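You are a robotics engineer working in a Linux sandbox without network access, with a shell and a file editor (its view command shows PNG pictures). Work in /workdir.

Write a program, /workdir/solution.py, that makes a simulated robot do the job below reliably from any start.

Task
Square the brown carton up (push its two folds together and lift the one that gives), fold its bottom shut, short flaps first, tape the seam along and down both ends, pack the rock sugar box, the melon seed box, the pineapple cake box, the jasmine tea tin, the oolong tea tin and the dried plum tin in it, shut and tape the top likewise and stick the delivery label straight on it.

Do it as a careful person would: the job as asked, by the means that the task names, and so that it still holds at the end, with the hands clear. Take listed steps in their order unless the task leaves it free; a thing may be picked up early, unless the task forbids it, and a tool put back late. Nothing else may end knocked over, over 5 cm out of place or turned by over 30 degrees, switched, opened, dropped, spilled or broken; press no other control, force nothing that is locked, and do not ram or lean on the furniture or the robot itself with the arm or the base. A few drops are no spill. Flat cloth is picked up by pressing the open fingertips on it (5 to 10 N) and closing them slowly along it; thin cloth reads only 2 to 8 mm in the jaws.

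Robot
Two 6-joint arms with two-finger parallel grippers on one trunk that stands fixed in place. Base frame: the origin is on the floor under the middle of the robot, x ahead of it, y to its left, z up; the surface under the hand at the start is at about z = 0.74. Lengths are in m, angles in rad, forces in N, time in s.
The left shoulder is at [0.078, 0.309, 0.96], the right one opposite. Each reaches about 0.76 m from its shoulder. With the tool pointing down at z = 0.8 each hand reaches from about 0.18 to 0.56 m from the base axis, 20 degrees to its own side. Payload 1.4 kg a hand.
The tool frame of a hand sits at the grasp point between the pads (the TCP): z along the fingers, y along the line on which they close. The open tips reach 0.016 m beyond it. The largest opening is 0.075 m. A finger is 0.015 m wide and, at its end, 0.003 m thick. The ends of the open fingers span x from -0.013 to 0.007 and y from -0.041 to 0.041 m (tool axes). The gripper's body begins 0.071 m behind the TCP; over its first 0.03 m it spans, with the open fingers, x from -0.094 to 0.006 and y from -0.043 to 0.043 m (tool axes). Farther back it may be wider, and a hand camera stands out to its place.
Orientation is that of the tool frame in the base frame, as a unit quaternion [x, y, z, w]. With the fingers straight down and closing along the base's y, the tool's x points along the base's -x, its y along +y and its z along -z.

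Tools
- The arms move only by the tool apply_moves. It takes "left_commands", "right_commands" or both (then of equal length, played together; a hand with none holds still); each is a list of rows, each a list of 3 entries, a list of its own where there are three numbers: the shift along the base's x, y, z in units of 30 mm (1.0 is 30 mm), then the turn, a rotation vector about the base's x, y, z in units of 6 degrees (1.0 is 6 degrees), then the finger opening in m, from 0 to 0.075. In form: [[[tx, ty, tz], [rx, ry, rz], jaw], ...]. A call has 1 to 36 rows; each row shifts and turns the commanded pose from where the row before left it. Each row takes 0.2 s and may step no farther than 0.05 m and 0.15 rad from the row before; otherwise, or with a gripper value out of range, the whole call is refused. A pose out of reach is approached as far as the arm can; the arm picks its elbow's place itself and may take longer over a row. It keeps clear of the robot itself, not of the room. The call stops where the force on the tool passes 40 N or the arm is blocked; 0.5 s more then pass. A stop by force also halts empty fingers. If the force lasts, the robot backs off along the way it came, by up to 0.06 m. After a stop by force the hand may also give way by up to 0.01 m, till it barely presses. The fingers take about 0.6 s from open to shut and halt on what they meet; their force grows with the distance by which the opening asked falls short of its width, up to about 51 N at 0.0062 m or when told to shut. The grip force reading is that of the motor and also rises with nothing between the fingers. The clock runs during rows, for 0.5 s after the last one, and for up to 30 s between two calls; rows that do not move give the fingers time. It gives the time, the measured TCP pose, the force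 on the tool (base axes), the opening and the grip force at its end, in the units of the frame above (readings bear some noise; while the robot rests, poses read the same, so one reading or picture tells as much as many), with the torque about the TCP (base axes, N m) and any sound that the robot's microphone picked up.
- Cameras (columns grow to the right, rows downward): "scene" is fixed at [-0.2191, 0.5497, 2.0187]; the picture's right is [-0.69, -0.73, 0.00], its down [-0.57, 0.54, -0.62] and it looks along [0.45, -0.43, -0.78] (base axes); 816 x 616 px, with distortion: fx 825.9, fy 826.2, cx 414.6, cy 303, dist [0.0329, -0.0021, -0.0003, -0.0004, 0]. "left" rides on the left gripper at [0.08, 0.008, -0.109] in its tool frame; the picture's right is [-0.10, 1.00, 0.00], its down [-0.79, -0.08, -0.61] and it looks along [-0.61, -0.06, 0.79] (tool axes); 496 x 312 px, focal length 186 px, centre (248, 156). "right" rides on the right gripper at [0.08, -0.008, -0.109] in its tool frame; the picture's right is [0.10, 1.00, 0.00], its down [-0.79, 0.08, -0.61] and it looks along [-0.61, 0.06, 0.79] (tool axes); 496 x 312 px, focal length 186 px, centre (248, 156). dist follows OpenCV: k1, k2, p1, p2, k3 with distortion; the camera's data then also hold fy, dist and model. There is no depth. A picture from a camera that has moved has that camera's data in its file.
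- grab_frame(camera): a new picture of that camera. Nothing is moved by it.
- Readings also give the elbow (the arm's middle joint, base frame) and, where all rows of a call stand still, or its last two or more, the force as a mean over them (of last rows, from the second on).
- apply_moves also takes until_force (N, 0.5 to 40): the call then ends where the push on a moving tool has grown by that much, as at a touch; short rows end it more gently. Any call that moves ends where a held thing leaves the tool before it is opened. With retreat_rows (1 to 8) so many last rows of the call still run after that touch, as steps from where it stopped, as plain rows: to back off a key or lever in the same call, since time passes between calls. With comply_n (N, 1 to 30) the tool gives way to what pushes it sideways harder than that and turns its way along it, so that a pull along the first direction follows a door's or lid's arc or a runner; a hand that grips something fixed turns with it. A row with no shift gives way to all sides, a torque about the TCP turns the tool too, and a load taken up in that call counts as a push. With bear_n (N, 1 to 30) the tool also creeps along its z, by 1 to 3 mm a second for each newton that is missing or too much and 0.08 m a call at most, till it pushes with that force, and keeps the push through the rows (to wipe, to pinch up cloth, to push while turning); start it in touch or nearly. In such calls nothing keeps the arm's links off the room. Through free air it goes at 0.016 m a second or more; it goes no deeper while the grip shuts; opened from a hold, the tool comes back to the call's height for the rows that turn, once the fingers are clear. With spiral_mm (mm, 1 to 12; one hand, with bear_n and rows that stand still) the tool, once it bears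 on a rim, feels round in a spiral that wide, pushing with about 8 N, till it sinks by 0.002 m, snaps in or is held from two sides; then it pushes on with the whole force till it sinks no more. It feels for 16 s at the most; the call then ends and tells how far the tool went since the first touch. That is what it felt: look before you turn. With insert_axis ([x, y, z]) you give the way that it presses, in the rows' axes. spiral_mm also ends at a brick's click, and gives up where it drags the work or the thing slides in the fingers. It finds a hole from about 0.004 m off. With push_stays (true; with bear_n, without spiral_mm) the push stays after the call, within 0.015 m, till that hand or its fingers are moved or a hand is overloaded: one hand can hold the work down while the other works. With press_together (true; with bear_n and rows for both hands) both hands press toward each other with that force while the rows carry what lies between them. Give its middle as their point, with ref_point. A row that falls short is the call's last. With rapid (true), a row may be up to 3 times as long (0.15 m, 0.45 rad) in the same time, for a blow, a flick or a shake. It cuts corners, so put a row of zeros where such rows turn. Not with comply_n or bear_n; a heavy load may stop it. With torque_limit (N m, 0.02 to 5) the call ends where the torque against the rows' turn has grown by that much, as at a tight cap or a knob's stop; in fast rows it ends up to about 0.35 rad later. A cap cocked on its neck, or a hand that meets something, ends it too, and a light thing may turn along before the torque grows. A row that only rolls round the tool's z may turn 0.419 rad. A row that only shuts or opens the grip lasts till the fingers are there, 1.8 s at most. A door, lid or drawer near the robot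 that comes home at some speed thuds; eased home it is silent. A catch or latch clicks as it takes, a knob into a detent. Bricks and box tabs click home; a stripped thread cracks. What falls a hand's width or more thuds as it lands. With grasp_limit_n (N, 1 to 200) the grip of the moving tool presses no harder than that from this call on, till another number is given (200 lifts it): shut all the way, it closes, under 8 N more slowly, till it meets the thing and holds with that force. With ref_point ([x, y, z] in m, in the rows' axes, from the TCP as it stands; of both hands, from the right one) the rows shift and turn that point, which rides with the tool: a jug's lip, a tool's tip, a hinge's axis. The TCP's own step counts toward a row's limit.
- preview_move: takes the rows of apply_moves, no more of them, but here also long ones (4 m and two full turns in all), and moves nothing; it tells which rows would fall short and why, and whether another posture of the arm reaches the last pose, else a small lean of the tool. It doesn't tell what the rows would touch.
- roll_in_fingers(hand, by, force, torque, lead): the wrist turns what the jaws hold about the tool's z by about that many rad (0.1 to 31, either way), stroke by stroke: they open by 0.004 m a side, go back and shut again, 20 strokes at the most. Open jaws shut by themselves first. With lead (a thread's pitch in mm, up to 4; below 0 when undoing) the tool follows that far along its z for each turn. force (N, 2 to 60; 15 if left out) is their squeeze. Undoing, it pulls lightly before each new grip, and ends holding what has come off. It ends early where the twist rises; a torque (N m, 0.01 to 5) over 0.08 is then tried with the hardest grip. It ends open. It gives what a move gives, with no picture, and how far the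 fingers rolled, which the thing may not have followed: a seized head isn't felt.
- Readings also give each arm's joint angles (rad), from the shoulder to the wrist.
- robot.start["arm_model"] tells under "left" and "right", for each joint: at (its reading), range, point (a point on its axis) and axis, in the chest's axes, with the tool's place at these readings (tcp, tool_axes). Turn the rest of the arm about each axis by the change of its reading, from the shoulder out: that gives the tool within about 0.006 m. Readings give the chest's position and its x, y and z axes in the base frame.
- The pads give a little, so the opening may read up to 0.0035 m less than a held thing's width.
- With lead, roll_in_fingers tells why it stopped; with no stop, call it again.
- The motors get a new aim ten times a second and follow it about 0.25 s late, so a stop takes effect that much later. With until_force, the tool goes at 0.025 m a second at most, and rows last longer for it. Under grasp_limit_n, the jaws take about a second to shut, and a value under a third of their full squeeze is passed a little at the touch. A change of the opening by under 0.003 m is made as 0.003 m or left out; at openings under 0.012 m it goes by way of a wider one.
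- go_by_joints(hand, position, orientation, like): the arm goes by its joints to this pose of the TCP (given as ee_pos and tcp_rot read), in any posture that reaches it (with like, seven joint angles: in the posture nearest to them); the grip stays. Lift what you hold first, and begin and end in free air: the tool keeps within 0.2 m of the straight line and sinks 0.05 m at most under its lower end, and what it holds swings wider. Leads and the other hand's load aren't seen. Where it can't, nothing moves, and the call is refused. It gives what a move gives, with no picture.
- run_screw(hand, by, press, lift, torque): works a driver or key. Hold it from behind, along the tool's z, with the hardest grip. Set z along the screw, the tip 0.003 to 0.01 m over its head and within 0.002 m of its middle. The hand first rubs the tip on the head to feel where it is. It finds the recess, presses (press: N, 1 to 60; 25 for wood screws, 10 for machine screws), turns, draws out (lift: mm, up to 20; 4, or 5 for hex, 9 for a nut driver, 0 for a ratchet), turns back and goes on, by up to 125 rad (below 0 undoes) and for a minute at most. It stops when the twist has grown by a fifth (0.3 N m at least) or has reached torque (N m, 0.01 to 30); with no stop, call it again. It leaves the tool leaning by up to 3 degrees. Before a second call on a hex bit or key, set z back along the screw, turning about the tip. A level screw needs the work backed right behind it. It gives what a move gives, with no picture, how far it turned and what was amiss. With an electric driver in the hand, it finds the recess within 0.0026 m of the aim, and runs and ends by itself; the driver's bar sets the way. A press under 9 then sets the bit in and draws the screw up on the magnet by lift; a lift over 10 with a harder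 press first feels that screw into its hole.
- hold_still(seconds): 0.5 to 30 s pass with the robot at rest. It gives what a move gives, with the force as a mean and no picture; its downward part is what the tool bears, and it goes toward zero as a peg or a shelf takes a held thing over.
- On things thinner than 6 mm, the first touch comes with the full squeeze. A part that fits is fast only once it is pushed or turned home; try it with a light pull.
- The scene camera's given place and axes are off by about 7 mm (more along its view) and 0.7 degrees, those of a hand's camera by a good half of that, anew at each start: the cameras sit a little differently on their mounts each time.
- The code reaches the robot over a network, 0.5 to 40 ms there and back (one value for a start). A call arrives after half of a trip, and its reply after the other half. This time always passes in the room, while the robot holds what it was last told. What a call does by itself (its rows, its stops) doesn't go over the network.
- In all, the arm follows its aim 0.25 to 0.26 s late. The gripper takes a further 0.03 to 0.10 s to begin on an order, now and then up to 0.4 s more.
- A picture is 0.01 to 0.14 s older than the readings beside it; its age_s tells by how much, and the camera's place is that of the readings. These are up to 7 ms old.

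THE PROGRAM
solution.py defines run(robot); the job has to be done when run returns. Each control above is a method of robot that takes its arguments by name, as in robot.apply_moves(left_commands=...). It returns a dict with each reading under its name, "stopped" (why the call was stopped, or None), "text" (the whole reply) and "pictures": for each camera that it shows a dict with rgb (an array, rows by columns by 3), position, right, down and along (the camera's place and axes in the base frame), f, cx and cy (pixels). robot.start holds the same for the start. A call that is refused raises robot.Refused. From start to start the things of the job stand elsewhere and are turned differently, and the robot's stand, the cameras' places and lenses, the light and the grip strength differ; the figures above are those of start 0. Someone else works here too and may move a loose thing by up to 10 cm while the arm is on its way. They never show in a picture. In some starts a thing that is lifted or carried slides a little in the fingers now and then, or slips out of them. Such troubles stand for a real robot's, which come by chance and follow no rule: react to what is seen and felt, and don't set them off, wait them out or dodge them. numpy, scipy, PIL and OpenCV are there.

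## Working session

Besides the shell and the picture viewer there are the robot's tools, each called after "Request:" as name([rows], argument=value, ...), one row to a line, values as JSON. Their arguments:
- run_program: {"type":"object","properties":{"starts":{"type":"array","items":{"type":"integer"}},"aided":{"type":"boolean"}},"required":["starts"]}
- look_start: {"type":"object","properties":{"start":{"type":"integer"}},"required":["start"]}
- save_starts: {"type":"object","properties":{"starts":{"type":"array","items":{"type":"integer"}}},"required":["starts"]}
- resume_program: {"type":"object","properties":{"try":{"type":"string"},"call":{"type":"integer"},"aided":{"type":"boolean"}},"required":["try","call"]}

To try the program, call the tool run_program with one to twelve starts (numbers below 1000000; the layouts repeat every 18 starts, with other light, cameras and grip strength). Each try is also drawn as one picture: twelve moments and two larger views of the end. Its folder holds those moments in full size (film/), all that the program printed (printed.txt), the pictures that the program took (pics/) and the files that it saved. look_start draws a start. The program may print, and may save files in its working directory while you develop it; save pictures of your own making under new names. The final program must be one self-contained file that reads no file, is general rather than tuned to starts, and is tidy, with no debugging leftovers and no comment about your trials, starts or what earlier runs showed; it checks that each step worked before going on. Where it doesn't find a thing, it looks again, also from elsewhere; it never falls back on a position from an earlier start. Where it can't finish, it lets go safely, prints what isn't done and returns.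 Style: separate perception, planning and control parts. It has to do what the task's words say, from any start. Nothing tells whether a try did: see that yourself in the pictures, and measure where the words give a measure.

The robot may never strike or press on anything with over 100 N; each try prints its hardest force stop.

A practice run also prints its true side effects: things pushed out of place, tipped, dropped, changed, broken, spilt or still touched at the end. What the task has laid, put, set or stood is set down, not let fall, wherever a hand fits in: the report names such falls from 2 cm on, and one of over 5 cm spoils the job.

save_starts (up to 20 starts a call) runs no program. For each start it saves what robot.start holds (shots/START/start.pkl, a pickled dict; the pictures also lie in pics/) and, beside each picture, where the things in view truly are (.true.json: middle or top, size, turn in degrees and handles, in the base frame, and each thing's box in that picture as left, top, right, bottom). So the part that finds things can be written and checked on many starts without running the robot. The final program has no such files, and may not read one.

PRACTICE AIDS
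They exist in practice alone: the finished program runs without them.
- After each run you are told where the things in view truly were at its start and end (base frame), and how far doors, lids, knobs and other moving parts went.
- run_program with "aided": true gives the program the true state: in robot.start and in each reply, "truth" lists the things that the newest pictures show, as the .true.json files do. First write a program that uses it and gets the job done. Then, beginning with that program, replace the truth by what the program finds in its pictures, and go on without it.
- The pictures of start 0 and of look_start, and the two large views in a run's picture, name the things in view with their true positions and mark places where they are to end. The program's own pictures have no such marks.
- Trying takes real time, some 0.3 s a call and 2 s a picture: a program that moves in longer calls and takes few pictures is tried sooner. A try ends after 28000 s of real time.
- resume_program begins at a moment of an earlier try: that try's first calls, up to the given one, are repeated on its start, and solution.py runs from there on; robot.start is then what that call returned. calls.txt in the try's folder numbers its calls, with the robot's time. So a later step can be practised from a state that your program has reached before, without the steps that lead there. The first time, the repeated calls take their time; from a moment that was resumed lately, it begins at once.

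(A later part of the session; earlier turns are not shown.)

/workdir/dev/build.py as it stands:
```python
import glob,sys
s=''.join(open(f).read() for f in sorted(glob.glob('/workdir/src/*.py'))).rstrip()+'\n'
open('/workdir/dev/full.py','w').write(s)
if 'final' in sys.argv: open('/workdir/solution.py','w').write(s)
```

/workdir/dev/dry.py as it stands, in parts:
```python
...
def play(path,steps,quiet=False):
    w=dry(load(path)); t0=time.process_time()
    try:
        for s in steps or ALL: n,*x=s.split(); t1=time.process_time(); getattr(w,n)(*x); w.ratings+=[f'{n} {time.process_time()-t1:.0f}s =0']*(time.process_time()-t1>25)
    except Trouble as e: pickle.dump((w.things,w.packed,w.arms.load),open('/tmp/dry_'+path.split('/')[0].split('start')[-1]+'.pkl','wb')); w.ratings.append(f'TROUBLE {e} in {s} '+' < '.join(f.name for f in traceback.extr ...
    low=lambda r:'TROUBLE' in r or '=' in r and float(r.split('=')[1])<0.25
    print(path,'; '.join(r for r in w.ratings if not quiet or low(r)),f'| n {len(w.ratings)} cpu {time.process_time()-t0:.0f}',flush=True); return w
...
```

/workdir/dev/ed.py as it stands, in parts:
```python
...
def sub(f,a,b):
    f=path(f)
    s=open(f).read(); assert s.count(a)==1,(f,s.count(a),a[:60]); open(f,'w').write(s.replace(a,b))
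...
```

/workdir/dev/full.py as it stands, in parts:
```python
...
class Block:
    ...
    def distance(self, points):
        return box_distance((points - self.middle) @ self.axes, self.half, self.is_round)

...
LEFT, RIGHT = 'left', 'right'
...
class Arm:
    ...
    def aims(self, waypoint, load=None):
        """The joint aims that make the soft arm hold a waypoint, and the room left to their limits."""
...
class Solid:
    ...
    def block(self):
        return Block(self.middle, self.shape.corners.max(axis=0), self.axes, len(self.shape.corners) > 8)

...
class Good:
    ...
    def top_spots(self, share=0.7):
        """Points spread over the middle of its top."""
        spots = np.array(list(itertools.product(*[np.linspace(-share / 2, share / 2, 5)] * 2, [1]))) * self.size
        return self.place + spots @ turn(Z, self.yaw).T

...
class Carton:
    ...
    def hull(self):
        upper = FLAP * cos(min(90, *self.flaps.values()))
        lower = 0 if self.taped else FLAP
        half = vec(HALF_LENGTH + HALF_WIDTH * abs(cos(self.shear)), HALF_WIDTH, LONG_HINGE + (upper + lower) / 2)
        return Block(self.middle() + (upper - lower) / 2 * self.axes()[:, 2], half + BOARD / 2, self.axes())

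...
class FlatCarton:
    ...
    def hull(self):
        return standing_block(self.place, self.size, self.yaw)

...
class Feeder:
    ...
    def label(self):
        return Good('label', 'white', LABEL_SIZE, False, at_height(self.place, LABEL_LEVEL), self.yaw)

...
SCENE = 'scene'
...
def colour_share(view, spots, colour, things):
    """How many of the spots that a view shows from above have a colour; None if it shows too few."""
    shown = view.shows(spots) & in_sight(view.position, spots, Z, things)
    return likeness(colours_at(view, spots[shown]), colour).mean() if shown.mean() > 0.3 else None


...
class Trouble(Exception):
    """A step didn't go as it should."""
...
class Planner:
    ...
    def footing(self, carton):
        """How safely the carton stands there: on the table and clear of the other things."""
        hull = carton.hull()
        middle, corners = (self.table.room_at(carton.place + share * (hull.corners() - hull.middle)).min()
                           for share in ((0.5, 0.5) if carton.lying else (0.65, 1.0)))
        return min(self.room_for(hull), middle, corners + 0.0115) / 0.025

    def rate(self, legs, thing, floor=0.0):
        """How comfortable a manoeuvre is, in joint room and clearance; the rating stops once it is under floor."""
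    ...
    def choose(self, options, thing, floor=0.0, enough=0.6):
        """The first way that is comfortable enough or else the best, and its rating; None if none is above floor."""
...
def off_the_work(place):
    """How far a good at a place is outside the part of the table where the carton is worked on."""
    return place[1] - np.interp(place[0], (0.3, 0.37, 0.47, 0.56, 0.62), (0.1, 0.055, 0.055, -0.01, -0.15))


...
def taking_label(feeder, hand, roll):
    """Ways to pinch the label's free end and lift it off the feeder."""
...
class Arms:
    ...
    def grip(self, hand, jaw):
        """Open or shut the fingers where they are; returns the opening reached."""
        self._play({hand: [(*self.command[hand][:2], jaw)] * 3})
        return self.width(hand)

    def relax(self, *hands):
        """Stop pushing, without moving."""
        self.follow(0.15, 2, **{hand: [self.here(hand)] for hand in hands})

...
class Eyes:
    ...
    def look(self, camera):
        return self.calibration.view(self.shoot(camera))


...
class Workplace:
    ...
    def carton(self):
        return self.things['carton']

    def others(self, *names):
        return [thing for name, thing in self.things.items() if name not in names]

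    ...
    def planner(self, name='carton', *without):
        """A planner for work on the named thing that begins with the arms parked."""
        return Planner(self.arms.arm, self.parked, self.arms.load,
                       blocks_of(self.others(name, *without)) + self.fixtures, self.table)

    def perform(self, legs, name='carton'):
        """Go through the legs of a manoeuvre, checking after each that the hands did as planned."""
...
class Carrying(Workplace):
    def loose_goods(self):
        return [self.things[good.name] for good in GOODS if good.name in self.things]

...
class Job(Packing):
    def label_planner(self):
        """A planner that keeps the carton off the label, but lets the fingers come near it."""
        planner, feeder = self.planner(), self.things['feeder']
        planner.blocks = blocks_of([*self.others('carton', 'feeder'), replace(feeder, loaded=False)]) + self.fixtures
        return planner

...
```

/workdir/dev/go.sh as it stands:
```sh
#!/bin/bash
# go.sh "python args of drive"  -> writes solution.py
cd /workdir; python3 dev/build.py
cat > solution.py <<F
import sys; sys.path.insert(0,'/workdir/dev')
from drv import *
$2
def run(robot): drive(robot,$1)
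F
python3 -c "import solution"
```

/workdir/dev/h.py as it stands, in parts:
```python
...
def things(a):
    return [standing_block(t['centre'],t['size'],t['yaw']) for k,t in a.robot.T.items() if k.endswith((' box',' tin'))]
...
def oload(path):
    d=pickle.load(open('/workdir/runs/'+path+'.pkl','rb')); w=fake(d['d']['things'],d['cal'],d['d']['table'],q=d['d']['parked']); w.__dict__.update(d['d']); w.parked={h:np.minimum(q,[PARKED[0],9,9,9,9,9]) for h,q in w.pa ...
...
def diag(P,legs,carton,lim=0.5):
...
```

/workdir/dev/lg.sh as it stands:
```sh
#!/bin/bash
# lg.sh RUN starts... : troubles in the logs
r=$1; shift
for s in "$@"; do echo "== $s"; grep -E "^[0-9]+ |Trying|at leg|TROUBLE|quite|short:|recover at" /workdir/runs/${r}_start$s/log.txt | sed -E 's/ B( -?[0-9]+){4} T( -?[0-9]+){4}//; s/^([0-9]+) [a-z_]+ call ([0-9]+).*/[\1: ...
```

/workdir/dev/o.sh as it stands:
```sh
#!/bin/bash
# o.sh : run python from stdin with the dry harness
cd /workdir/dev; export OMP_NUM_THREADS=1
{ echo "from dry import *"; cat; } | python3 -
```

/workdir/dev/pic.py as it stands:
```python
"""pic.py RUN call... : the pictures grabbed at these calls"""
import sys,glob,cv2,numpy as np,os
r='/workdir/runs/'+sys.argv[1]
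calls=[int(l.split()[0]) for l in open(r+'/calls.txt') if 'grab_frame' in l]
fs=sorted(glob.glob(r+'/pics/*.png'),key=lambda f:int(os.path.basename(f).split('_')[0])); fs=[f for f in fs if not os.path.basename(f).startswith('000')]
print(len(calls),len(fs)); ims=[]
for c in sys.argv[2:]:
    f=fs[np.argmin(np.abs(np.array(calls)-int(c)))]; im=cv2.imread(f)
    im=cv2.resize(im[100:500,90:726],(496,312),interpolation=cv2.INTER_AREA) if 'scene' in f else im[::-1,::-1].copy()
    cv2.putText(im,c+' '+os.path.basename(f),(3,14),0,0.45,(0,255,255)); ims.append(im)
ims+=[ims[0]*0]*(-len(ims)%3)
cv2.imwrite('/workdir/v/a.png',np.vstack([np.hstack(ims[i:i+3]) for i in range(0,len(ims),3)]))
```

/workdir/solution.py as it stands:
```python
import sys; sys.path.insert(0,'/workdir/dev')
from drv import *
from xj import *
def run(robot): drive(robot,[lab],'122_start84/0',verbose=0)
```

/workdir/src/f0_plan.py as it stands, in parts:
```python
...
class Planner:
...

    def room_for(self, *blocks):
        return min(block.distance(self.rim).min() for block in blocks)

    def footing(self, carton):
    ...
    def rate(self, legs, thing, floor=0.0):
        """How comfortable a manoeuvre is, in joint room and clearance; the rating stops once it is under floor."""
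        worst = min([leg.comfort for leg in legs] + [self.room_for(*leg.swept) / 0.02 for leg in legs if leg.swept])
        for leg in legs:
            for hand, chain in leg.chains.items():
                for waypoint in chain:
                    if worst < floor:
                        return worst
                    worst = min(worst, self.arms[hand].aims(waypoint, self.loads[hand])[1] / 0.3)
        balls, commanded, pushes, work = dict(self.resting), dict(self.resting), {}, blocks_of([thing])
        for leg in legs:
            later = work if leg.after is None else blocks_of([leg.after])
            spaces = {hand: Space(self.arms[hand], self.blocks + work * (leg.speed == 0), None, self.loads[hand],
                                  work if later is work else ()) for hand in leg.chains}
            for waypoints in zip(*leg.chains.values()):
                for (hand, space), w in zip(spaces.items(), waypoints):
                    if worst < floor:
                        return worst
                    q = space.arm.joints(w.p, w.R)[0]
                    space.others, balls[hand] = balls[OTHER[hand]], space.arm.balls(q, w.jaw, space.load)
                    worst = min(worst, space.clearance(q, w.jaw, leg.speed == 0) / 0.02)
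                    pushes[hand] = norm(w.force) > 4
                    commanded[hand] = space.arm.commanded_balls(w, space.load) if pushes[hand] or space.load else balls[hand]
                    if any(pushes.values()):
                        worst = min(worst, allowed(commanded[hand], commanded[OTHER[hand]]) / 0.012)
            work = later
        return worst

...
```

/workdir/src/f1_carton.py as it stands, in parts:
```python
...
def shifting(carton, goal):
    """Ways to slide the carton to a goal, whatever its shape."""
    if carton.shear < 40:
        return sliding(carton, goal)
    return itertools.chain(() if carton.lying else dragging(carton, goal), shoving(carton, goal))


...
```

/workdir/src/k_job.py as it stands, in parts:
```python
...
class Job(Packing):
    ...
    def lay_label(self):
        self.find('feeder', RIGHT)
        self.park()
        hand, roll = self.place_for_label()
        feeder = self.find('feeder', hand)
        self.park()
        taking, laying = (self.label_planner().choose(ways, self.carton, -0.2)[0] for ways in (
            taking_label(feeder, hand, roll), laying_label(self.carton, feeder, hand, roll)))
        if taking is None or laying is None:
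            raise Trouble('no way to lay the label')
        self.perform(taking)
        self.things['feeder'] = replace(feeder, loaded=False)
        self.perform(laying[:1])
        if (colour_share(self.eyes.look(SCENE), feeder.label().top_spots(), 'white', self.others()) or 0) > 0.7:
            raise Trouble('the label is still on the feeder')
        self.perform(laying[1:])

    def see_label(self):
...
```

Request:
resume_program(try="122_start84", call=62, aided=true)

```text
start 84: the program ran to its end; ended at 178 s after 15 calls; force stops 0; side effects: tp label is still touched; picture: runs/125_start84/film.png
truly, at the start (base frame, m): rock sugar box middle [0.392, 0.276, 0.758], turned 57.0 degrees; brown carton inside top [0.455, -0.052, 0.818], turned -85.0 degrees; melon seed box middle [0.502, 0.233, 0.759], turned 36.0 degrees; pineapple cake box middle [0.499, 0.132, 0.755], turned -41.0 degrees; jasmine tea tin middle [0.632, 0.176, 0.76], turned -52.0 degrees; oolong tea tin middle [0.77, 0.181, 0.76], turned 44.0 degrees; dried plum tin middle [0.687, 0.261, 0.757], turned -84.0 degrees; delivery label middle [0.74, 0.023, 0.815], turned -88.0 degrees; brown carton left bottom flap middle [0.412, -0.02, 0.748], turned to 0.0 degrees (shut 90.0, open 0.0); brown carton front bottom flap middle [0.411, -0.055, 0.742], turned to 0.0 degrees (shut 90.0, open 0.0); brown carton back bottom flap middle [0.423, -0.205, 0.751], turned to 0.0 degrees (shut 90.0, open 0.0); brown carton left wall middle [0.497, -0.013, 0.748], turned to 2.0 degrees (shut 90.0, open 0.0); brown carton back wall middle [0.512, -0.198, 0.751], turned to 178.0 degrees (shut 90.0, open 0.0); brown carton left top flap middle [0.582, -0.006, 0.748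], turned to 0.0 degrees (shut 90.0, open 0.0); brown carton front top flap middle [0.588, -0.041, 0.742], turned to 0.0 degrees (shut 90.0, open 0.0); brown carton back top flap middle [0.6, -0.191, 0.751], turned to 0.0 degrees (shut 90.0, open 0.0)
truly, at the end (base frame, m): rock sugar box middle [0.392, 0.276, 0.758], turned 57.0 degrees; brown carton inside top [0.455, -0.052, 0.818], turned -85.0 degrees; melon seed box middle [0.502, 0.233, 0.759], turned 36.0 degrees; pineapple cake box middle [0.499, 0.132, 0.755], turned -41.0 degrees; jasmine tea tin middle [0.632, 0.176, 0.76], turned -52.0 degrees; oolong tea tin middle [0.77, 0.181, 0.76], turned 44.0 degrees; dried plum tin middle [0.687, 0.261, 0.757], turned -84.0 degrees; delivery label middle [0.697, 0.019, 0.912], turned -88.0 degrees; brown carton left top flap middle [0.582, -0.006, 0.748], turned to 0.0 degrees (shut 90.0, open 0.0); label feeder middle [0.766, 0.024, 0.777], turned -88.0 degrees; brown carton front top flap middle [0.588, -0.041, 0.742], turned to 0.0 degrees (shut 90.0, open 0.0); brown carton left wall middle [0.497, -0.013, 0.748], turned to 2.0 degrees (shut 90.0, open 0.0); brown carton back top flap middle [0.6, -0.191, 0.751], turned to 0.0 degrees (shut 90.0, open 0.0); brown carton left bottom flap middle [0.412, -0.02, 0.748], turned to 0.0 degrees (shut 90.0, open 0.0); brown carton back wall middle [0.512, -0.198, 0.751], turned to 178.0 degrees (shut 90.0, open 0.0); brown carton front bottom flap middle [0.411, -0.055, 0.742], turned to 0.0 degrees (shut 90.0, open 0.0)
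truly, parts that move: brown carton left bottom flap turns from 90 (shut) to 0 (open) degrees: 0 at the start, 0 to 0 on the way, 0 at the end; brown carton front bottom flap turns from 90 (shut) to 0 (open) degrees: 0 at the start, 0 to 0 on the way, 0 at the end; brown carton back bottom flap turns from 90 (shut) to 0 (open) degrees: 0 at the start, 0 to 0 on the way, 0 at the end; brown carton left wall turns from 90 (shut) to 0 (open) degrees: 2 at the start, 2 to 2 on the way, 2 at the end; brown carton back wall turns from 90 (shut) to 0 (open) degrees: 178 at the start, 178 to 178 on the way, 178 at the end; brown carton left top flap turns from 90 (shut) to 0 (open) degrees: 0 at the start, 0 to 0 on the way, 0 at the end; brown carton front top flap turns from 90 (shut) to 0 (open) degrees: 0 at the start, 0 to 0 on the way, 0 at the end; brown carton back top flap turns from 90 (shut) to 0 (open) degrees: 0 at the start, 0 to 0 on the way, 0 at the end
feeder Feeder(place=array([0.739, 0.023, 0.74 ]), yaw=np.float64(2.159949882068321), loaded=True) [('delivery label', [0.74, 0.023, 0.815], -88.0), ('label feeder', [0.766, 0.024, 0.777], -88.0)]
0 [644.  19. 835.]
   apply_moves 24 q [ 0.68  1.22  1.21 -0.5   2.18 -1.34] F [-3. -1.  1.] tip [648.  14. 837.] w 0.0348 None
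1 [664.  20. 815.]
   apply_moves 2 q [ 0.67  1.34  1.05 -0.47  2.17 -1.35] F [-2. -1.  2.] tip [664.  20. 818.] w 0.0348 None
   apply_moves 1 q [ 0.67  1.35  1.04 -0.48  2.17 -1.36] F [-1. -1.  1.] tip [664.  20. 815.] w 0.0348 None
2 [699.  21. 815.]
   apply_moves 5 q [ 0.64  1.5   0.69 -0.3   2.14 -1.37] F [-0. -1.  1.] tip [698.  24. 819.] w 0.0348 None
   apply_moves 1 q [ 0.64  1.51  0.69 -0.3   2.13 -1.37] F [-1.  1.  1.] tip [700.  21. 817.] w 0.0348 None
   apply_moves 1 q [ 0.64  1.51  0.68 -0.29  2.14 -1.36] F [-3. -2.  2.] tip [699.  22. 815.] w 0.0348 None
3 [699.  21. 815.]
   apply_moves 4 q [ 0.64  1.51  0.67 -0.28  2.14 -1.37] F [-6. -2.  2.] tip [700.  23. 819.] w 0.0 None
4 [659.  20. 940.]
   apply_moves 16 q [ 0.68  1.06  1.11 -0.24  2.17 -1.36] F [ 1. -0. -2.] tip [660.  19. 933.] w 0.0 None
lab  call 77 cpu 1 [500 -48 742] y-85 t0 sh2 B 0 -0 0 0 T 0 -0 0 0
DONE recovered at []
```

```bash
cd /workdir; dev/o.sh <<'E'
w=oload('122_start84/trouble'); f=w.things['feeder']; print(f, w.carton.place, w.carton.yaw)
f=replace(f,loaded=True); w.things['feeder']=f
P=w.label_planner()
for legs in taking_label(f,RIGHT,-90): print(P.rate(legs,w.carton,-5))
legs,r=P.choose(taking_label(f,RIGHT,-90),w.carton,-0.2); print(r)
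print(diag(P,legs,w.carton,0.6))
for l in legs: print(np.round(w.arms.arm[RIGHT].aims(l.chains[RIGHT][-1])[0],2))
E
sed -n '948,957p' runs/122_start84/calls.txt; python3 dev/pic.py 122_start84 944 945 946 947 958 959
```

```text
Feeder(place=array([0.739, 0.024, 0.74 ]), yaw=np.float64(2.053393215367127), loaded=False) [0.441 0.007 0.74 ] -116.61676666190276
-0.8431111424033936
-1.524260145710895
-0.6735356896848691
-0.2
948 1967.0 s apply_moves
949 1967.9 s apply_moves
950 1968.7 s apply_moves
951 1969.4 s apply_moves
952 1970.2 s apply_moves
953 1971.7 s apply_moves
954 1972.4 s apply_moves
955 1973.4 s apply_moves
956 1974.3 s apply_moves
957 1975.2 s apply_moves
202 202Traceback (most recent call last):
  File "<stdin>", line 7, in <module>
  File "/workdir/dev/h.py", line 78, in diag
    for i,leg in enumerate(legs):
                 ~~~~~~~~~^^^^^^
TypeError: 'NoneType' object is not iterable
```

View /workdir/v/a.png

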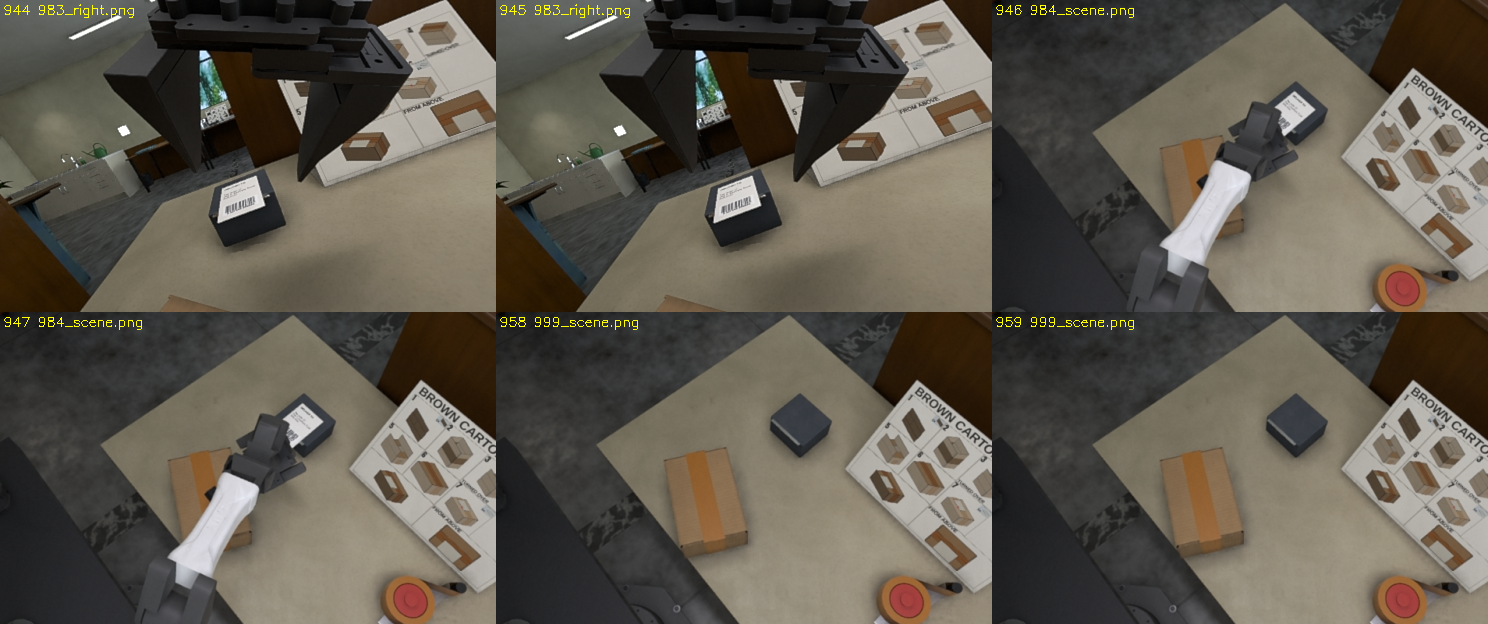

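```bash
cd /workdir; sed -n 70,100p dev/h.py; dev/o.sh <<'E'
w=oload('122_start84/trouble'); f=w.things['feeder']
f=replace(f,loaded=True); w.things['feeder']=f
P=w.label_planner()
for roll in (-90,90):
  for legs in taking_label(f,RIGHT,roll): print(roll,P.rate(legs,w.carton,-5))
legs,r=P.choose(taking_label(f,RIGHT,90),w.carton,-0.2); print(r)
print(diag(P,legs,w.carton,0.8))
for l in legs: print(np.round(w.arms.arm[RIGHT].aims(l.chains[RIGHT][-1])[0],2))
E
```

```text
    return [(n,c,replace(v,rgb=v.rgb.astype(np.float32)),th,T) for n,c,v,th,T in pickle.load(open(f'/workdir/runs/{run}/views.pkl','rb'))]
def session(robot,path,body):
    w=wload(robot,path); watch(w)
    try: body(w,w.arms)
    except Trouble as e: print('TROUBLE',e,'|',' < '.join(f'{f.name}:{f.lineno}' for f in traceback.extract_tb(e.__traceback__)[:0:-1]),'call',w.arms.robot.n)
    finally: dump(w)
def diag(P,legs,carton,lim=0.5):
    balls,cm,work=dict(P.resting),dict(P.resting),blocks_of([carton]); ps={}
    for i,leg in enumerate(legs):
        later=work if leg.after is None else blocks_of([leg.after]); bad={}
        if leg.swept and P.room_for(*leg.swept)/0.02<lim: print(' leg',i,'swept',round(P.room_for(*leg.swept),3))
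        for k,ws in enumerate(zip(*leg.chains.values())):
            for h,w in zip(leg.chains,ws):
                s=Space(P.arms[h],P.blocks+work*(leg.speed==0),balls[OTHER[h]],P.loads[h],work if later is work else ())
                q=s.arm.joints(w.p,w.R)[0]; qa,room=s.arm.aims(w,s.load); b=balls[h]=s.arm.balls(q,w.jaw,s.load); c=s.clearance(q,w.jaw,leg.speed==0)
                if room/0.3<min(lim,bad.get(h+'q',(9,))[0]): bad[h+'q']=(room/0.3,f'#{k} q {np.degrees(q).round()} aim {np.degrees(qa).round()}')
                ps[h]=norm(w.force)>4; cm[h]=s.arm.commanded_balls(w,s.load) if ps[h] or s.load else b
                if any(ps.values()):
                    al=allowed(cm[h],cm[OTHER[h]])/0.012
                    if al<min(lim,bad.get(h+'a',(9,))[0]): bad[h+'a']=(al,f'#{k} allowed; apart {apart(cm[h],cm[OTHER[h]]):.3f}')
                if c/0.02<min(lim,bad.get(h+'c',(9,))[0]):
                    b=b[:-4]; g=box_distance((b[None,:,:3]-s.middles[:,None])@s.axes,s.halves[:,None],s.rounds)-b[:,3]; m=np.unravel_index(np.abs(g-c).argmin(),g.shape)
                    o=np.linalg.norm(b[:,None,:3]-s.others[:,:3],axis=-1)-b[:,3:]-s.others[:,3]
                    bad[h+'c']=(c/0.02,f'#{k} '+(f'block {m[0]} {s.middles[m[0]].round(2)} ball {m[1]}/{len(b)}' if abs(g[m]-c)<1e-9 else f'other arm {np.unravel_index(o.argmin(),o.shape)}'.replace('np.int64','') if abs(o.min()-c)<1e-9 else f'table/self ball {(b[:,2]-b[:,3]).argmin()}'))
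        for k,(v,t) in bad.items(): print(f' leg {i} {k} {v:.2f} {t}')
        work=later

Arm.tilt=np.eye(3)
-90 -0.8431111424033936
-90 -1.524260145710895
-90 -0.6735356896848691
90 -0.3801005349520432
90 -0.9723381326358946
90 0.2545549306026849
0.2545549306026849
 leg 0 rightq 0.59 #0 q [ 31.  57.  80. -11. 114. 108.] aim [ 31.  57.  80. -11. 114. 108.]
 leg 0 rightc 0.25 #0 block 10 [ 0.47 -0.01  0.84] ball 28/44
 leg 1 rightq 0.63 #0 q [ 30.  63.  72. -10. 113. 107.] aim [ 30.  63.  72. -10. 113. 107.]
 leg 1 rightc 0.51 #0 block 9 [ 0.51 -0.03  0.79] ball 28/44
 leg 2 rightq 0.69 #0 q [ 29.  71.  56.  -2. 112. 106.] aim [ 29.  71.  56.  -2. 112. 106.]
 leg 3 rightq 0.69 #0 q [ 29.  71.  56.  -2. 112. 106.] aim [ 29.  71.  56.  -2. 112. 106.]
 leg 4 rightq 0.62 #2 q [ 31.  50.  67.   9. 114. 107.] aim [ 31.  50.  67.   9. 114. 107.]
None
[ 0.55  1.    1.39 -0.18  1.99  1.88]
[ 0.53  1.1   1.26 -0.17  1.98  1.87]
[ 0.5   1.24  0.98 -0.03  1.95  1.85]
[ 0.5   1.24  0.98 -0.03  1.95  1.85]
[0.53 0.87 1.17 0.15 1.98 1.87]
```

```bash
cd /workdir/dev; python3 - <<'E'
from ed import *
sub('k_job.py','''        self.perform(taking)
        self.things['feeder'] = replace(feeder, loaded=False)
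        self.perform(laying[:1])
        if (colour_share(self.eyes.look(SCENE), feeder.label().top_spots(), 'white', self.others()) or 0) > 0.7:
            raise Trouble('the label is still on the feeder')
        self.perform(laying[1:])
''','''        self.perform(taking[:3])
        with contextlib.suppress(Trouble):
            self.arms.grip(hand, 0)
        self.things['feeder'] = replace(feeder, loaded=False)
        self.persist(taking[3:] + laying[:1])
        if (colour_share(self.eyes.look(SCENE), feeder.label().top_spots(), 'white', self.others()) or 0) > 0.7:
            raise Trouble('the label is still on the feeder')
        self.persist(laying[1:])

    def persist(self, legs):
        """A label can't be put down anywhere else, so a leg that goes wrong is begun again."""
        for leg in legs:
            try:
                self.perform([leg])
            except Trouble:
                self.arms.relax(*leg.chains)
                self.perform([replace(leg, speed=leg.speed / 2, slack=0.04)])
''')
E
cd ..; cat dev/ed.py; python3 dev/build.py; dev/lg.sh 122 79; cat src/f1_carton.py | sed -n 1,135p
```

```text
def path(f): return f if '/' in f else '/workdir/src/'+f+('' if f.endswith('.py') else '.py')
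def sub(f,a,b):
    f=path(f)
    s=open(f).read(); assert s.count(a)==1,(f,s.count(a),a[:60]); open(f,'w').write(s.replace(a,b))
def cut(f,a,z,b):
    """replace from the start of a up to the start of z (end of file if z is None)"""
    f=path(f)
    s=open(f).read(); assert s.count(a)==1,(f,s.count(a),a[:60]); i=s.index(a); j=len(s) if z is None else s.index(z,i+1); open(f,'w').write(s[:i]+b+s[j:])
== 79
[0:67] [1:165] [2:179]  at leg 8 of 13 [342 -88 866] y-98 t90 sh80 [-21. -43. 57.] 0.0 stopped in row 21 (right hand): the force on the tool passed its limit at 42 N (the readings are from after the stop). (rec 189)  at leg 8 of 13 [351 -73 866] y-99 t90 sh113 [ 22. -23. 33.] 0.0 the right hand is not where it should be. (rec 227) there is no room to work on the carton. (rec 245) (rec 255) TROUBLE in 3 there is no room to work on the carton | way_to_work:1612 < make_room:3004 < fold_short_flaps:3041 call 266 
# ======================================================================================
# Planning: opening the carton and moving it about
# ======================================================================================

# The angle of the right wall, and the pushes on its fold, inward and down, that take it there.
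SQUEEZE = [(2, 15, 0), (4, 25, 0.5), (6, 29, 1.5), (10, 27, 2.7), (15, 24, 4), (20, 19, 5), (30, 14, 5), (42, 11, 6),
           (54, 8, 6.5), (66, 6.5, 8), (78, 5, 9), (90, 3, 12), (100, 1.2, 12)]
OVERBEND = [(110, 0, 10), (122, 0, 8), (130, 0, 7), (137, 0, 7)]
FLAT = 2                                    # the angle at which the flat carton lies
CAUGHT = 20                                 # from this angle on the open fingers can catch the right fold


def between(a, b, step=0.03):
    """A thing on its way from one place to another, the ends included."""
    spin = wrap(b.yaw - a.yaw)
    count = 2 + int(max(norm(b.place - a.place) / step, abs(spin) / 10))
    return [replace(a, place=a.place + (b.place - a.place) * t, yaw=a.yaw + spin * t) for t in np.linspace(0, 1, count)]


def passing(a, b):
    """How the carton may come to rest on its way from one place and shape to another."""
    if a.lying != b.lying:
        return [b]
    if isinstance(b, FlatCarton):
        return between(a, b)
    a = a.opened(15) if isinstance(a, FlatCarton) else a
    first, last = (np.minimum([c.shear, *c.flaps.values()], [100] + [90] * 4) for c in (a, b))
    count = max(len(between(a, b)), 2 + int(np.abs(last - first).max() / 11))
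    return [replace(b, place=place, yaw=yaw, shear=shear, flaps=dict(zip(b.flaps, flaps))) for place, yaw, (shear, *flaps)
            in zip(*(np.linspace(*ends, count) for ends in ((a.place, b.place), (a.yaw, b.yaw), (first, last))))]


def moved_to(thing, goal):
    return replace(thing, place=goal.place, yaw=goal.yaw)


def riding(waypoint, a, b):
    """A waypoint that goes along with a thing from one place to another."""
    return waypoint.turned(turn(Z, b.yaw - a.yaw), a.place).shifted(b.place - a.place)


def inward(hand, yaw, lean, slant):
    """Tool frame with the fingers down, leaning toward the other hand along yaw and slanting away from the robot."""
    return aim(yaw + 90, 90 - slant) @ turn(X, SIDE[hand] * lean)


def outward(hand, point, pitch):
    """Tool frame with the fingers pointing straight away from the arm's base."""
    return aim(azimuth(point - arm_base(hand)), pitch)


def sliding(carton, goal):
    """Ways to slide the carton, flat or nearly so, to a goal, with a fingertip bearing on each half."""
    flat, end, high = carton.flattened(), goal.flattened(), 0.07 + 2 * HALF_WIDTH * sin(carton.shear)
    pairs = [((-0.15, 0), (0.15, 0)), ((-0.11, 0), (0.11, 0)), ((-0.165, -0.09), (0.12, 0)), ((-0.15, 0), (0.15, 0.08))]
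    for spots, *pitches in itertools.product(pairs, *[(72, GRIPPING_PITCH)] * 2):
        def at(c, bear=0.0, up=0.0, drag=0.0):
            pair = {}
            for hand, spot, pitch in zip(SIDE, spots, pitches):
                point, first, last = (f.place + turn(Z, f.yaw) @ vec(*spot, 0) for f in (c, flat, end))
                pair[hand] = replace(pressing(point + (flat.size[2] + up) * Z, outward(hand, point, pitch), 0),
                                     force=drag * (last - first) / max(0.02, norm(last - first)) - bear * Z)
            return pair

        yield [*(reach(hand, at(flat, up=high)[hand]) for hand in SIDE),
               both(at(flat, up=0.01), after=flat), both(at(flat, 5), rows=3),
               both(*(at(c, 5, drag=3.2) for c in between(flat, end)), speed=0.05, rows=2, level=True, after=end),
               both(at(end), at(end, up=high), rows=3, after=goal)]


def astride(foot, along, R, angle, push=0.0, bear=0.0):
    """The open hand astride the right fold: one fingertip bears on the top wall, the other pushes from outside."""
    wall, jaw = 2 * HALF_WIDTH, 0.065
    top = BOARD + wall * sin(angle)
    up = top - jaw * R[2, 1]
    out = max(wall * cos(angle) - (top - up) * (R[:, 2] @ along) / R[2, 2], up * cos(angle) / sin(angle))
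    outer = foot + (out + BOARD / 2) * along + up * Z
    return replace(pressing(outer + jaw / 2 * R[:, 1], R, 0, jaw), force=-push * along - bear * Z,
                   point=at_height(outer + jaw * R[:, 1], outer[2]))


def squaring(carton):
    """Ways to push the two folds together, lift the right one and bend the creases well past square.

    The left fingertip is planted beside the left fold. The shut right hand starts the right fold on its way,
    with the edge of its tips right on the crease, where the flat carton gives best; then it catches the fold
    between its open fingers, to bear it over. The carton may stand open at the start.
    """
    flat, shear = carton.flattened(), max(FLAT, carton.shear)
    along, ahead = heading(flat.yaw), heading(flat.yaw + 90)
    swept = (standing_block(flat.place - 0.02 * along, (0.41, flat.size[1], 0.16), flat.yaw),
             standing_block(flat.fold(LEFT) - 0.055 * along, (0.11, flat.size[1], 0.11), flat.yaw, TABLE + 0.05))
    for offset, slant in itertools.product((0, -0.03, 0.03), (0, 12)):
        foot = flat.fold(RIGHT) - 0.149 * along + offset * ahead

        def stopping(angle, push=0.0):
            R = inward(LEFT, flat.yaw, np.interp(angle, [30, 90], [32, 42]), slant + 7)
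            return replace(pressing(flat.fold(LEFT) - 0.008 * along + offset * ahead, R, 0),
                           force=0.9 * push * along - (3 + push / 3) * (push > 0) * Z)

        def lifting(angle, push=0.0, bear=0.0):
            R = inward(RIGHT, flat.yaw, 22 if shear < 5 else 10, slant + max(0, angle - 10) / 6)
            up = 0.15 * sin(angle) + (0.002 if shear < 5 else -0.005)
            return fingertip(foot + (0.15 * cos(angle) + 0.003) * along + up * Z, R, -push * along - bear * Z)

        def bending(angle, *forces):
            return astride(foot, along, inward(RIGHT, flat.yaw, 22, slant + 15), angle, *forces)

        def squeezing(right, first, last, after):
            stages = [(first, 3, 2 * (first > FLAT))] + [stage for stage in SQUEEZE if first <= stage[0] <= last]
            return both(*({LEFT: stopping(*stage[:2]), RIGHT: right(*stage)} for stage in stages), rows=4, after=after)

        caught = max(CAUGHT, shear - 8)
        catching = bending(caught).shifted(0.008 * along)
        beside = {LEFT: stopping(shear).shifted(0.008 * Z), RIGHT: catching.shifted(0.05 * Z)}
        starting = []
        if shear < CAUGHT:
            touching = pressing(foot + 0.168 * along, lifting(shear).R, 4)
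            starting = [move(RIGHT, touching, rows=4, feels=True),
                        move(RIGHT, lifting(shear).shifted((0.012 + shear / 4000) * along), rows=2, exact=True),
                        replace(squeezing(lifting, shear, 78, flat.opened(78)), hold=1),
                        both(*({LEFT: stopping(angle, 3), RIGHT: lifting(angle).shifted(gap * along)}
                               for angle, gap in ((60, 0), (42, 0.005), (30, 0.025))), rows=2, after=flat.opened(30)),
                        move(RIGHT, lifting(30).shifted(0.025 * along + 0.06 * Z), beside[RIGHT].shifted(0.02 * Z),
                             opens=True)]
            beside[RIGHT] = touching.shifted(0.012 * Z, force=NONE)
        yield [*(reach(hand, beside[hand].shifted(0.07 * Z)) for hand in SIDE), both(beside, exact=True, swept=swept),
               *starting, move(RIGHT, catching, after=flat.opened(caught)), squeezing(bending, caught, 100, flat.opened(100)),
               move(LEFT, *(stopping(100).shifted(up * Z - out * along) for up, out in ((0.004, 0), (0.05, 0.035), (0.19, 0.06)))),
               move(RIGHT, *(bending(*stage) for stage in OVERBEND), rows=4, hold=12, after=flat.opened(135)),
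               move(RIGHT, bending(125, 0, 4), bending(110, 0, 3), bending(100, 0, 2), bending(93),
                    bending(93).shifted(0.06 * Z + 0.03 * along), rows=3, after=flat.opened(90))]


def dragging(carton, goal):
```

```bash
cd /workdir; sed -n 135,227p src/f1_carton.py; sed -n 1,62p src/f2_flaps.py; dev/o.sh <<'E'
w=oload('122_start79/trouble'); c=w.carton; print(c)
print([(g.name,g.place[:2].round(3),round(off_the_work(g.place),3)) for g in w.loose_goods()], w.things['feeder'], w.things['gun'])
P=w.planner(); print('footing',P.footing(c))
for i,legs in enumerate(shifting(c,c)):
    r=P.rate(legs,c,-5)
    if r>-1: print(i,round(r,2))
E
```

```text
def dragging(carton, goal):
    """Ways to pinch an upright long flap and slide the carton to a goal."""
    way = between(carton, goal)
    for pitch, along, side, flip, hand in itertools.product((85, 65, 45), (0, -0.06, 0.06), LONG_FLAPS, (0, 180), SIDE):
        if carton.flaps[side] < 20:
            grasp = on_flap(carton, side, Waypoint(carton.hinge(side)[0] + (FLAP - 0.015) * Z + along * carton.along,
                                                   aim(carton.yaw + flip, pitch), 0.04))
            end = riding(grasp, carton, goal)
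            yield [reach(hand, grasp.shifted(0.07 * Z)), move(hand, grasp), pinch_card(hand, grasp),
                   move(hand, *(replace(riding(grasp, carton, c), jaw=0, force=0.5 * Z) for c in way), speed=0.06,
                        level=True, after=goal, swept=[c.hull() for c in way[1:]]),
                   release(hand, end), move(hand, end.shifted(0.07 * Z))]


def at_end(hand, point, yaw, lean, slant, push=0.0, gap=0.0, lift=0.0):
    """A hand with its fingertips at its end of the carton, in line with a point in the carton's middle."""
    return fingertip(point - SIDE[hand] * (HALF_LENGTH + 0.005 + gap) * heading(yaw), inward(hand, yaw, lean, slant),
                     SIDE[hand] * push * heading(yaw) + lift * Z)


def skew(carton):
    """An untaped carton tends to fold up again; fingertips that are so far out of line hold it square."""
    return 0 if carton.taped or carton.is_shut() else 0.007


def shoving(carton, goal):
    """Ways to slide the carton to a goal between the fingertips of both hands."""
    way, height = between(carton, goal), carton.middle()[2] - TABLE + 0.01
    push = 7 if carton.taped and not carton.lying else 4.5
    leans = (35, 22) if carton.lying or min(carton.flaps[side] for side in SHORT_FLAPS) < 30 else (30, 20, 12)

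    def handiest(hand, arm):
        def room(stance):
            return min(0.25, *(arm.aims(at_end(hand, c.point(up=height), c.yaw, *stance, push))[1] for c in (carton, goal)))

        return sorted(itertools.product(leans, (20, 0, 35, 50)), key=room, reverse=True)[:4]

    for stances in itertools.product(*(handiest(hand, Arm(hand)) for hand in SIDE)):
        def at(c, share, gap=0.0, back=0.0):
            pair = {hand: at_end(hand, c.point(up=height) - SIDE[hand] * skew(c) * c.axes()[:, 1], c.yaw, *stance,
                                 share * push, gap) for hand, stance in zip(SIDE, stances)}
            return {hand: w.shifted(-back * w.R[:, 2]) for hand, w in pair.items()}

        yield [*(reach(hand, at(carton, 0, 0.016, 0.05)[hand]) for hand in SIDE),
               both(at(carton, 0, 0.014), at(carton, 1), rows=3),
               both(*(at(c, 1) for c in way), at(goal, 1), rows=2, level=True, after=goal, swept=[c.hull() for c in way[1:]]),
               both(at(goal, 0, 0.014), at(goal, 0, 0.016, 0.05), rows=2)]


def shifting(carton, goal):
    """Ways to slide the carton to a goal, whatever its shape."""
    if carton.shear < 40:
        return sliding(carton, goal)
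    return itertools.chain(() if carton.lying else dragging(carton, goal), shoving(carton, goal))


def rolling(carton):
    """Ways to take the carton between the fingertips at its centre of mass and roll it over its far edge.

    The hands lift it and turn it through most of the way in the air; the table takes it round the rest.
    """
    grip, hull = carton.balance() - 0.005 * carton.across, carton.hull()
    high, back = grip[2] - TABLE, ((hull.corners() - grip) @ carton.across).max()
    radius, start = math.hypot(back, high), azimuth((-back, high))
    after = replace(carton, lying=False) if carton.lying else replace(carton, lying=True, taped=True, flaps=UNFOLDED)
    bear = 2 if after.taped else 1.5    # the open flaps take less
    for first, drift, lean in itertools.product((65, 55), (0, -0.02, -0.04), (42, 33)):
        def at(point, turned, push, gap=0.0, lift=0.0):
            off = skew(carton) * (cos(turned) * Z + sin(turned) * carton.across)
            return {hand: at_end(hand, point - SIDE[hand] * off, carton.yaw, lean, max(5, first - turned), push, gap, lift)
                    for hand in SIDE}

        def arc(turned):
            edge = at_height(grip, TABLE) + (drift - high) * carton.across
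            return edge + radius * (cos(start - turned) * carton.across + sin(start - turned) * Z)

        def in_air(share):
            height = radius * max(sin(start - spin * share - ahead) for ahead in (-10, 5, 20)) + 0.01
            return at(at_height(grip + (arc(lands) - grip) * share, TABLE + height), spin * share, 9, lift=0.8)

        spin, lands, end = first - 5, first - 13, arc(90)
        after = replace(after, place=at_height(after.place + end - after.balance(), TABLE))
        over_edge = [at(arc(turned) - 0.003 * Z, max(spin, turned), 9, lift=-bear) for turned in (lands, (lands + 90) / 2, 90, 90)]
        upper = standing_block(grip + drift / 2 * carton.across, (0.23, 2 * radius, 0.2), carton.yaw, TABLE + 0.09)
        yield [*(reach(hand, at(grip + 0.07 * Z, 15, 0, 0.035)[hand]) for hand in SIDE),
               both(at(grip, 0, 0, 0.012), exact=True),
               both(at(grip, 0, 3), at(grip, 0, 9), rows=3, slack=0.022),
               both(*map(in_air, np.linspace(0, 1, 6)), *over_edge, speed=0.06, rows=3, after=after,
                    swept=(upper, after.hull()), comfort=(spin - (start - 90) + 16) / 30),
               both(at(end, 90, 0), at(end, 90, 0, 0.015), rows=3),
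               both(at(end + 0.07 * Z, first - 25, 0, 0.04))]


# ======================================================================================
# Planning: the flaps
# ======================================================================================

# A flap's angle, with the push on a short flap or the torque on a long one that takes it there.
SHORT_PUSH = [(0, 1), (10, 4), (20, 6), (30, 6.5), (45, 6), (60, 5), (75, 5), (92, 5), (110, 5), (125, 5), (135, 6)]
LONG_TWIST = [(0, 0), (10, 0.3), (20, 0.45), (35, 0.4), (50, 0.3), (65, 0.28), (80, 0.27)]
LONGEST_LEAD = 0.056    # an arm that pushes lightly from farther off than this counts as blocked


def on_flap(carton, side, waypoint, angle=None):
    """A waypoint that is given for an upright flap, turned with that flap."""
    hinge, way, _ = carton.hinge(side)
    return waypoint.turned(turn(way, -(carton.flaps[side] if angle is None else angle)), hinge)


def bracing(carton, hand):
    """Ways to steady the carton by its near flap: the legs that take hold and those that let go.

    The flap is held a little outward, so that the short flaps don't catch on its ends.
    """
    for pitch, flip in itertools.product((50, 70, 35, 95), (0, 180)):
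        along = SIDE[hand] * carton.along
        upright = Waypoint(carton.hinge(NEAR)[0] + 0.05 * Z - 0.06 * along, aim(azimuth(along), pitch, flip), 0.05)
        grasp, hold = on_flap(carton, NEAR, upright), replace(on_flap(carton, NEAR, upright, -2), jaw=0)
        above = grasp.turned(turn(carton.along, 12), grasp.p).shifted(0.052 * Z - 0.02 * along)
        yield ([reach(hand, above), move(hand, grasp), pinch_card(hand, grasp),
                move(hand, hold, exact=True), move(hand, replace(hold, force=-3 * Z), rows=3)],
               [move(hand, hold, replace(grasp, jaw=0), rows=2), release(hand, grasp), move(hand, above)])


def folding_short(carton, side, farthest):
    """Ways to push a short flap in with the hand on its side, near the wall that the other hand steadies."""
    square = replace(carton, shear=90)
    result = riding_wall(square, carton).with_flaps(**{side: 0.6 * farthest})
    for (take_hold, let_go), slant in itertools.product(bracing(carton, OTHER[side]), (20, 30, None)):
        def pushing(angle, push, lean=None, radius=0.06):
            stance = riding_wall(replace(carton, shear=np.interp(angle, [0, 30], [carton.shear, 90])), carton)
            hinge, way, into = stance.hinge(side)
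            out, onward = cos(angle) * Z + sin(angle) * into, cos(angle) * into - sin(angle) * Z
            aside = np.interp(angle, [30, 75], [0.04, 0]) if slant is None else np.interp(angle, [15, 45, 75], [0.043, 0.035, 0.023])
            tip = hinge + SIDE[side] * aside * way + radius * out - 0.005 * onward
            lean = np.interp(angle, [30, 60, 110], [30, 18, 4]) if lean is None else lean
            if slant is None:
                return fingertip(tip - 0.006 * onward, aim(azimuth(SIDE[side] * carton.along), 68 - 0.8 * lean), push * onward)
            return fingertip(tip, inward(side, carton.yaw, lean, slant - np.interp(angle, [40, 90], [0, 15])), push * onward)

        yield [*take_hold, reach(side, pushing(-30, 0, 30, 0.095)),
               move(side, pushing(-20, 0), after=result.with_flaps(**{side: farthest})),
               move(side, *(pushing(*stage) for stage in SHORT_PUSH if stage[0] <= 45), rows=4, slack=0.023),
               move(side, *(pushing(*stage) for stage in SHORT_PUSH if 45 < stage[0] <= farthest), rows=4, hold=7),
               move(side, *(pushing(angle, 0) for angle in (100, 70, 40) if angle < farthest),
                    pushing(25, 0, 30, 0.1), rows=2, after=result),
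               *let_go]


def riding_wall(carton, before):
    """The carton shifted so that its near wall is where it was before."""
    return replace(carton, place=carton.place + before.wall(NEAR)[0] - carton.wall(NEAR)[0])


def keeping_down(carton):
Carton(place=array([ 0.425, -0.021,  0.74 ]), yaw=np.float64(-98.32785350663598), lying=False, taped=False, shear=np.float64(91.73802479651053), flaps={'left': 0.0, 'right': 0.0, 'near': 0.0, 'far': 0.0})
[('rock sugar box', array([0.59 , 0.135]), np.float64(0.215)), ('melon seed box', array([0.413, 0.082]), np.float64(0.027)), ('pineapple cake box', array([0.664, 0.071]), np.float64(0.221)), ('jasmine tea tin', array([0.335, 0.135]), np.float64(0.057)), ('oolong tea tin', array([ 0.633, -0.026]), np.float64(0.124)), ('dried plum tin', array([0.525, 0.099]), np.float64(0.083))] Feeder(place=array([ 0.642, -0.184,  0.74 ]), yaw=np.float64(12.541271881634747), loaded=True) Gun(place=array([ 0.435, -0.619,  0.74 ]), yaw=np.float64(30.052351365329336), flipped=False)
footing -1.5900000000000014
```

```bash
cd /workdir/dev; python3 - <<'E'
from ed import *
sub('f0_plan.py','''    def room_for(self, *blocks):
        return min(block.distance(self.rim).min() for block in blocks)
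''','''    def room_for(self, *blocks, leaving=None):
        """How far blocks are from the other things; from what the block that they are leaving touches, no nearer will do."""
        excused = np.maximum(0, 0.006 - leaving.distance(self.rim)) if leaving else 0
        return min((block.distance(self.rim) + excused).min() for block in blocks)
''')
sub('f0_plan.py','''        worst = min([leg.comfort for leg in legs] + [self.room_for(*leg.swept) / 0.02 for leg in legs if leg.swept])
''','''        worst = min([leg.comfort for leg in legs] + [
            self.room_for(*leg.swept, leaving=leg.level and thing.hull()) / 0.02 for leg in legs if leg.swept])
''')
E
cd ..; python3 dev/build.py; dev/o.sh <<'E'
play('122_start79/trouble',['fold_short_flaps','tape'])
E
dev/go.sh "['fold_short_flaps'],'122_start{s}/2',verbose=2" "from xj import *"
```

```text
122_start79/trouble move carton@.42,-.02,-98=.3; fold right flap@.39,-.10,-88=.5; fold left flap@.39,-.11,-88=1.0; fold far flap@.39,-.11,-88=.5; fold near flap@.39,-.11,-88=.4; move carton@.39,-.11,-88=.4; take tape gun@.43,-.62,30=1.0; tape seam@.44,-.15,-46=.4 | n 8 cpu 4
```

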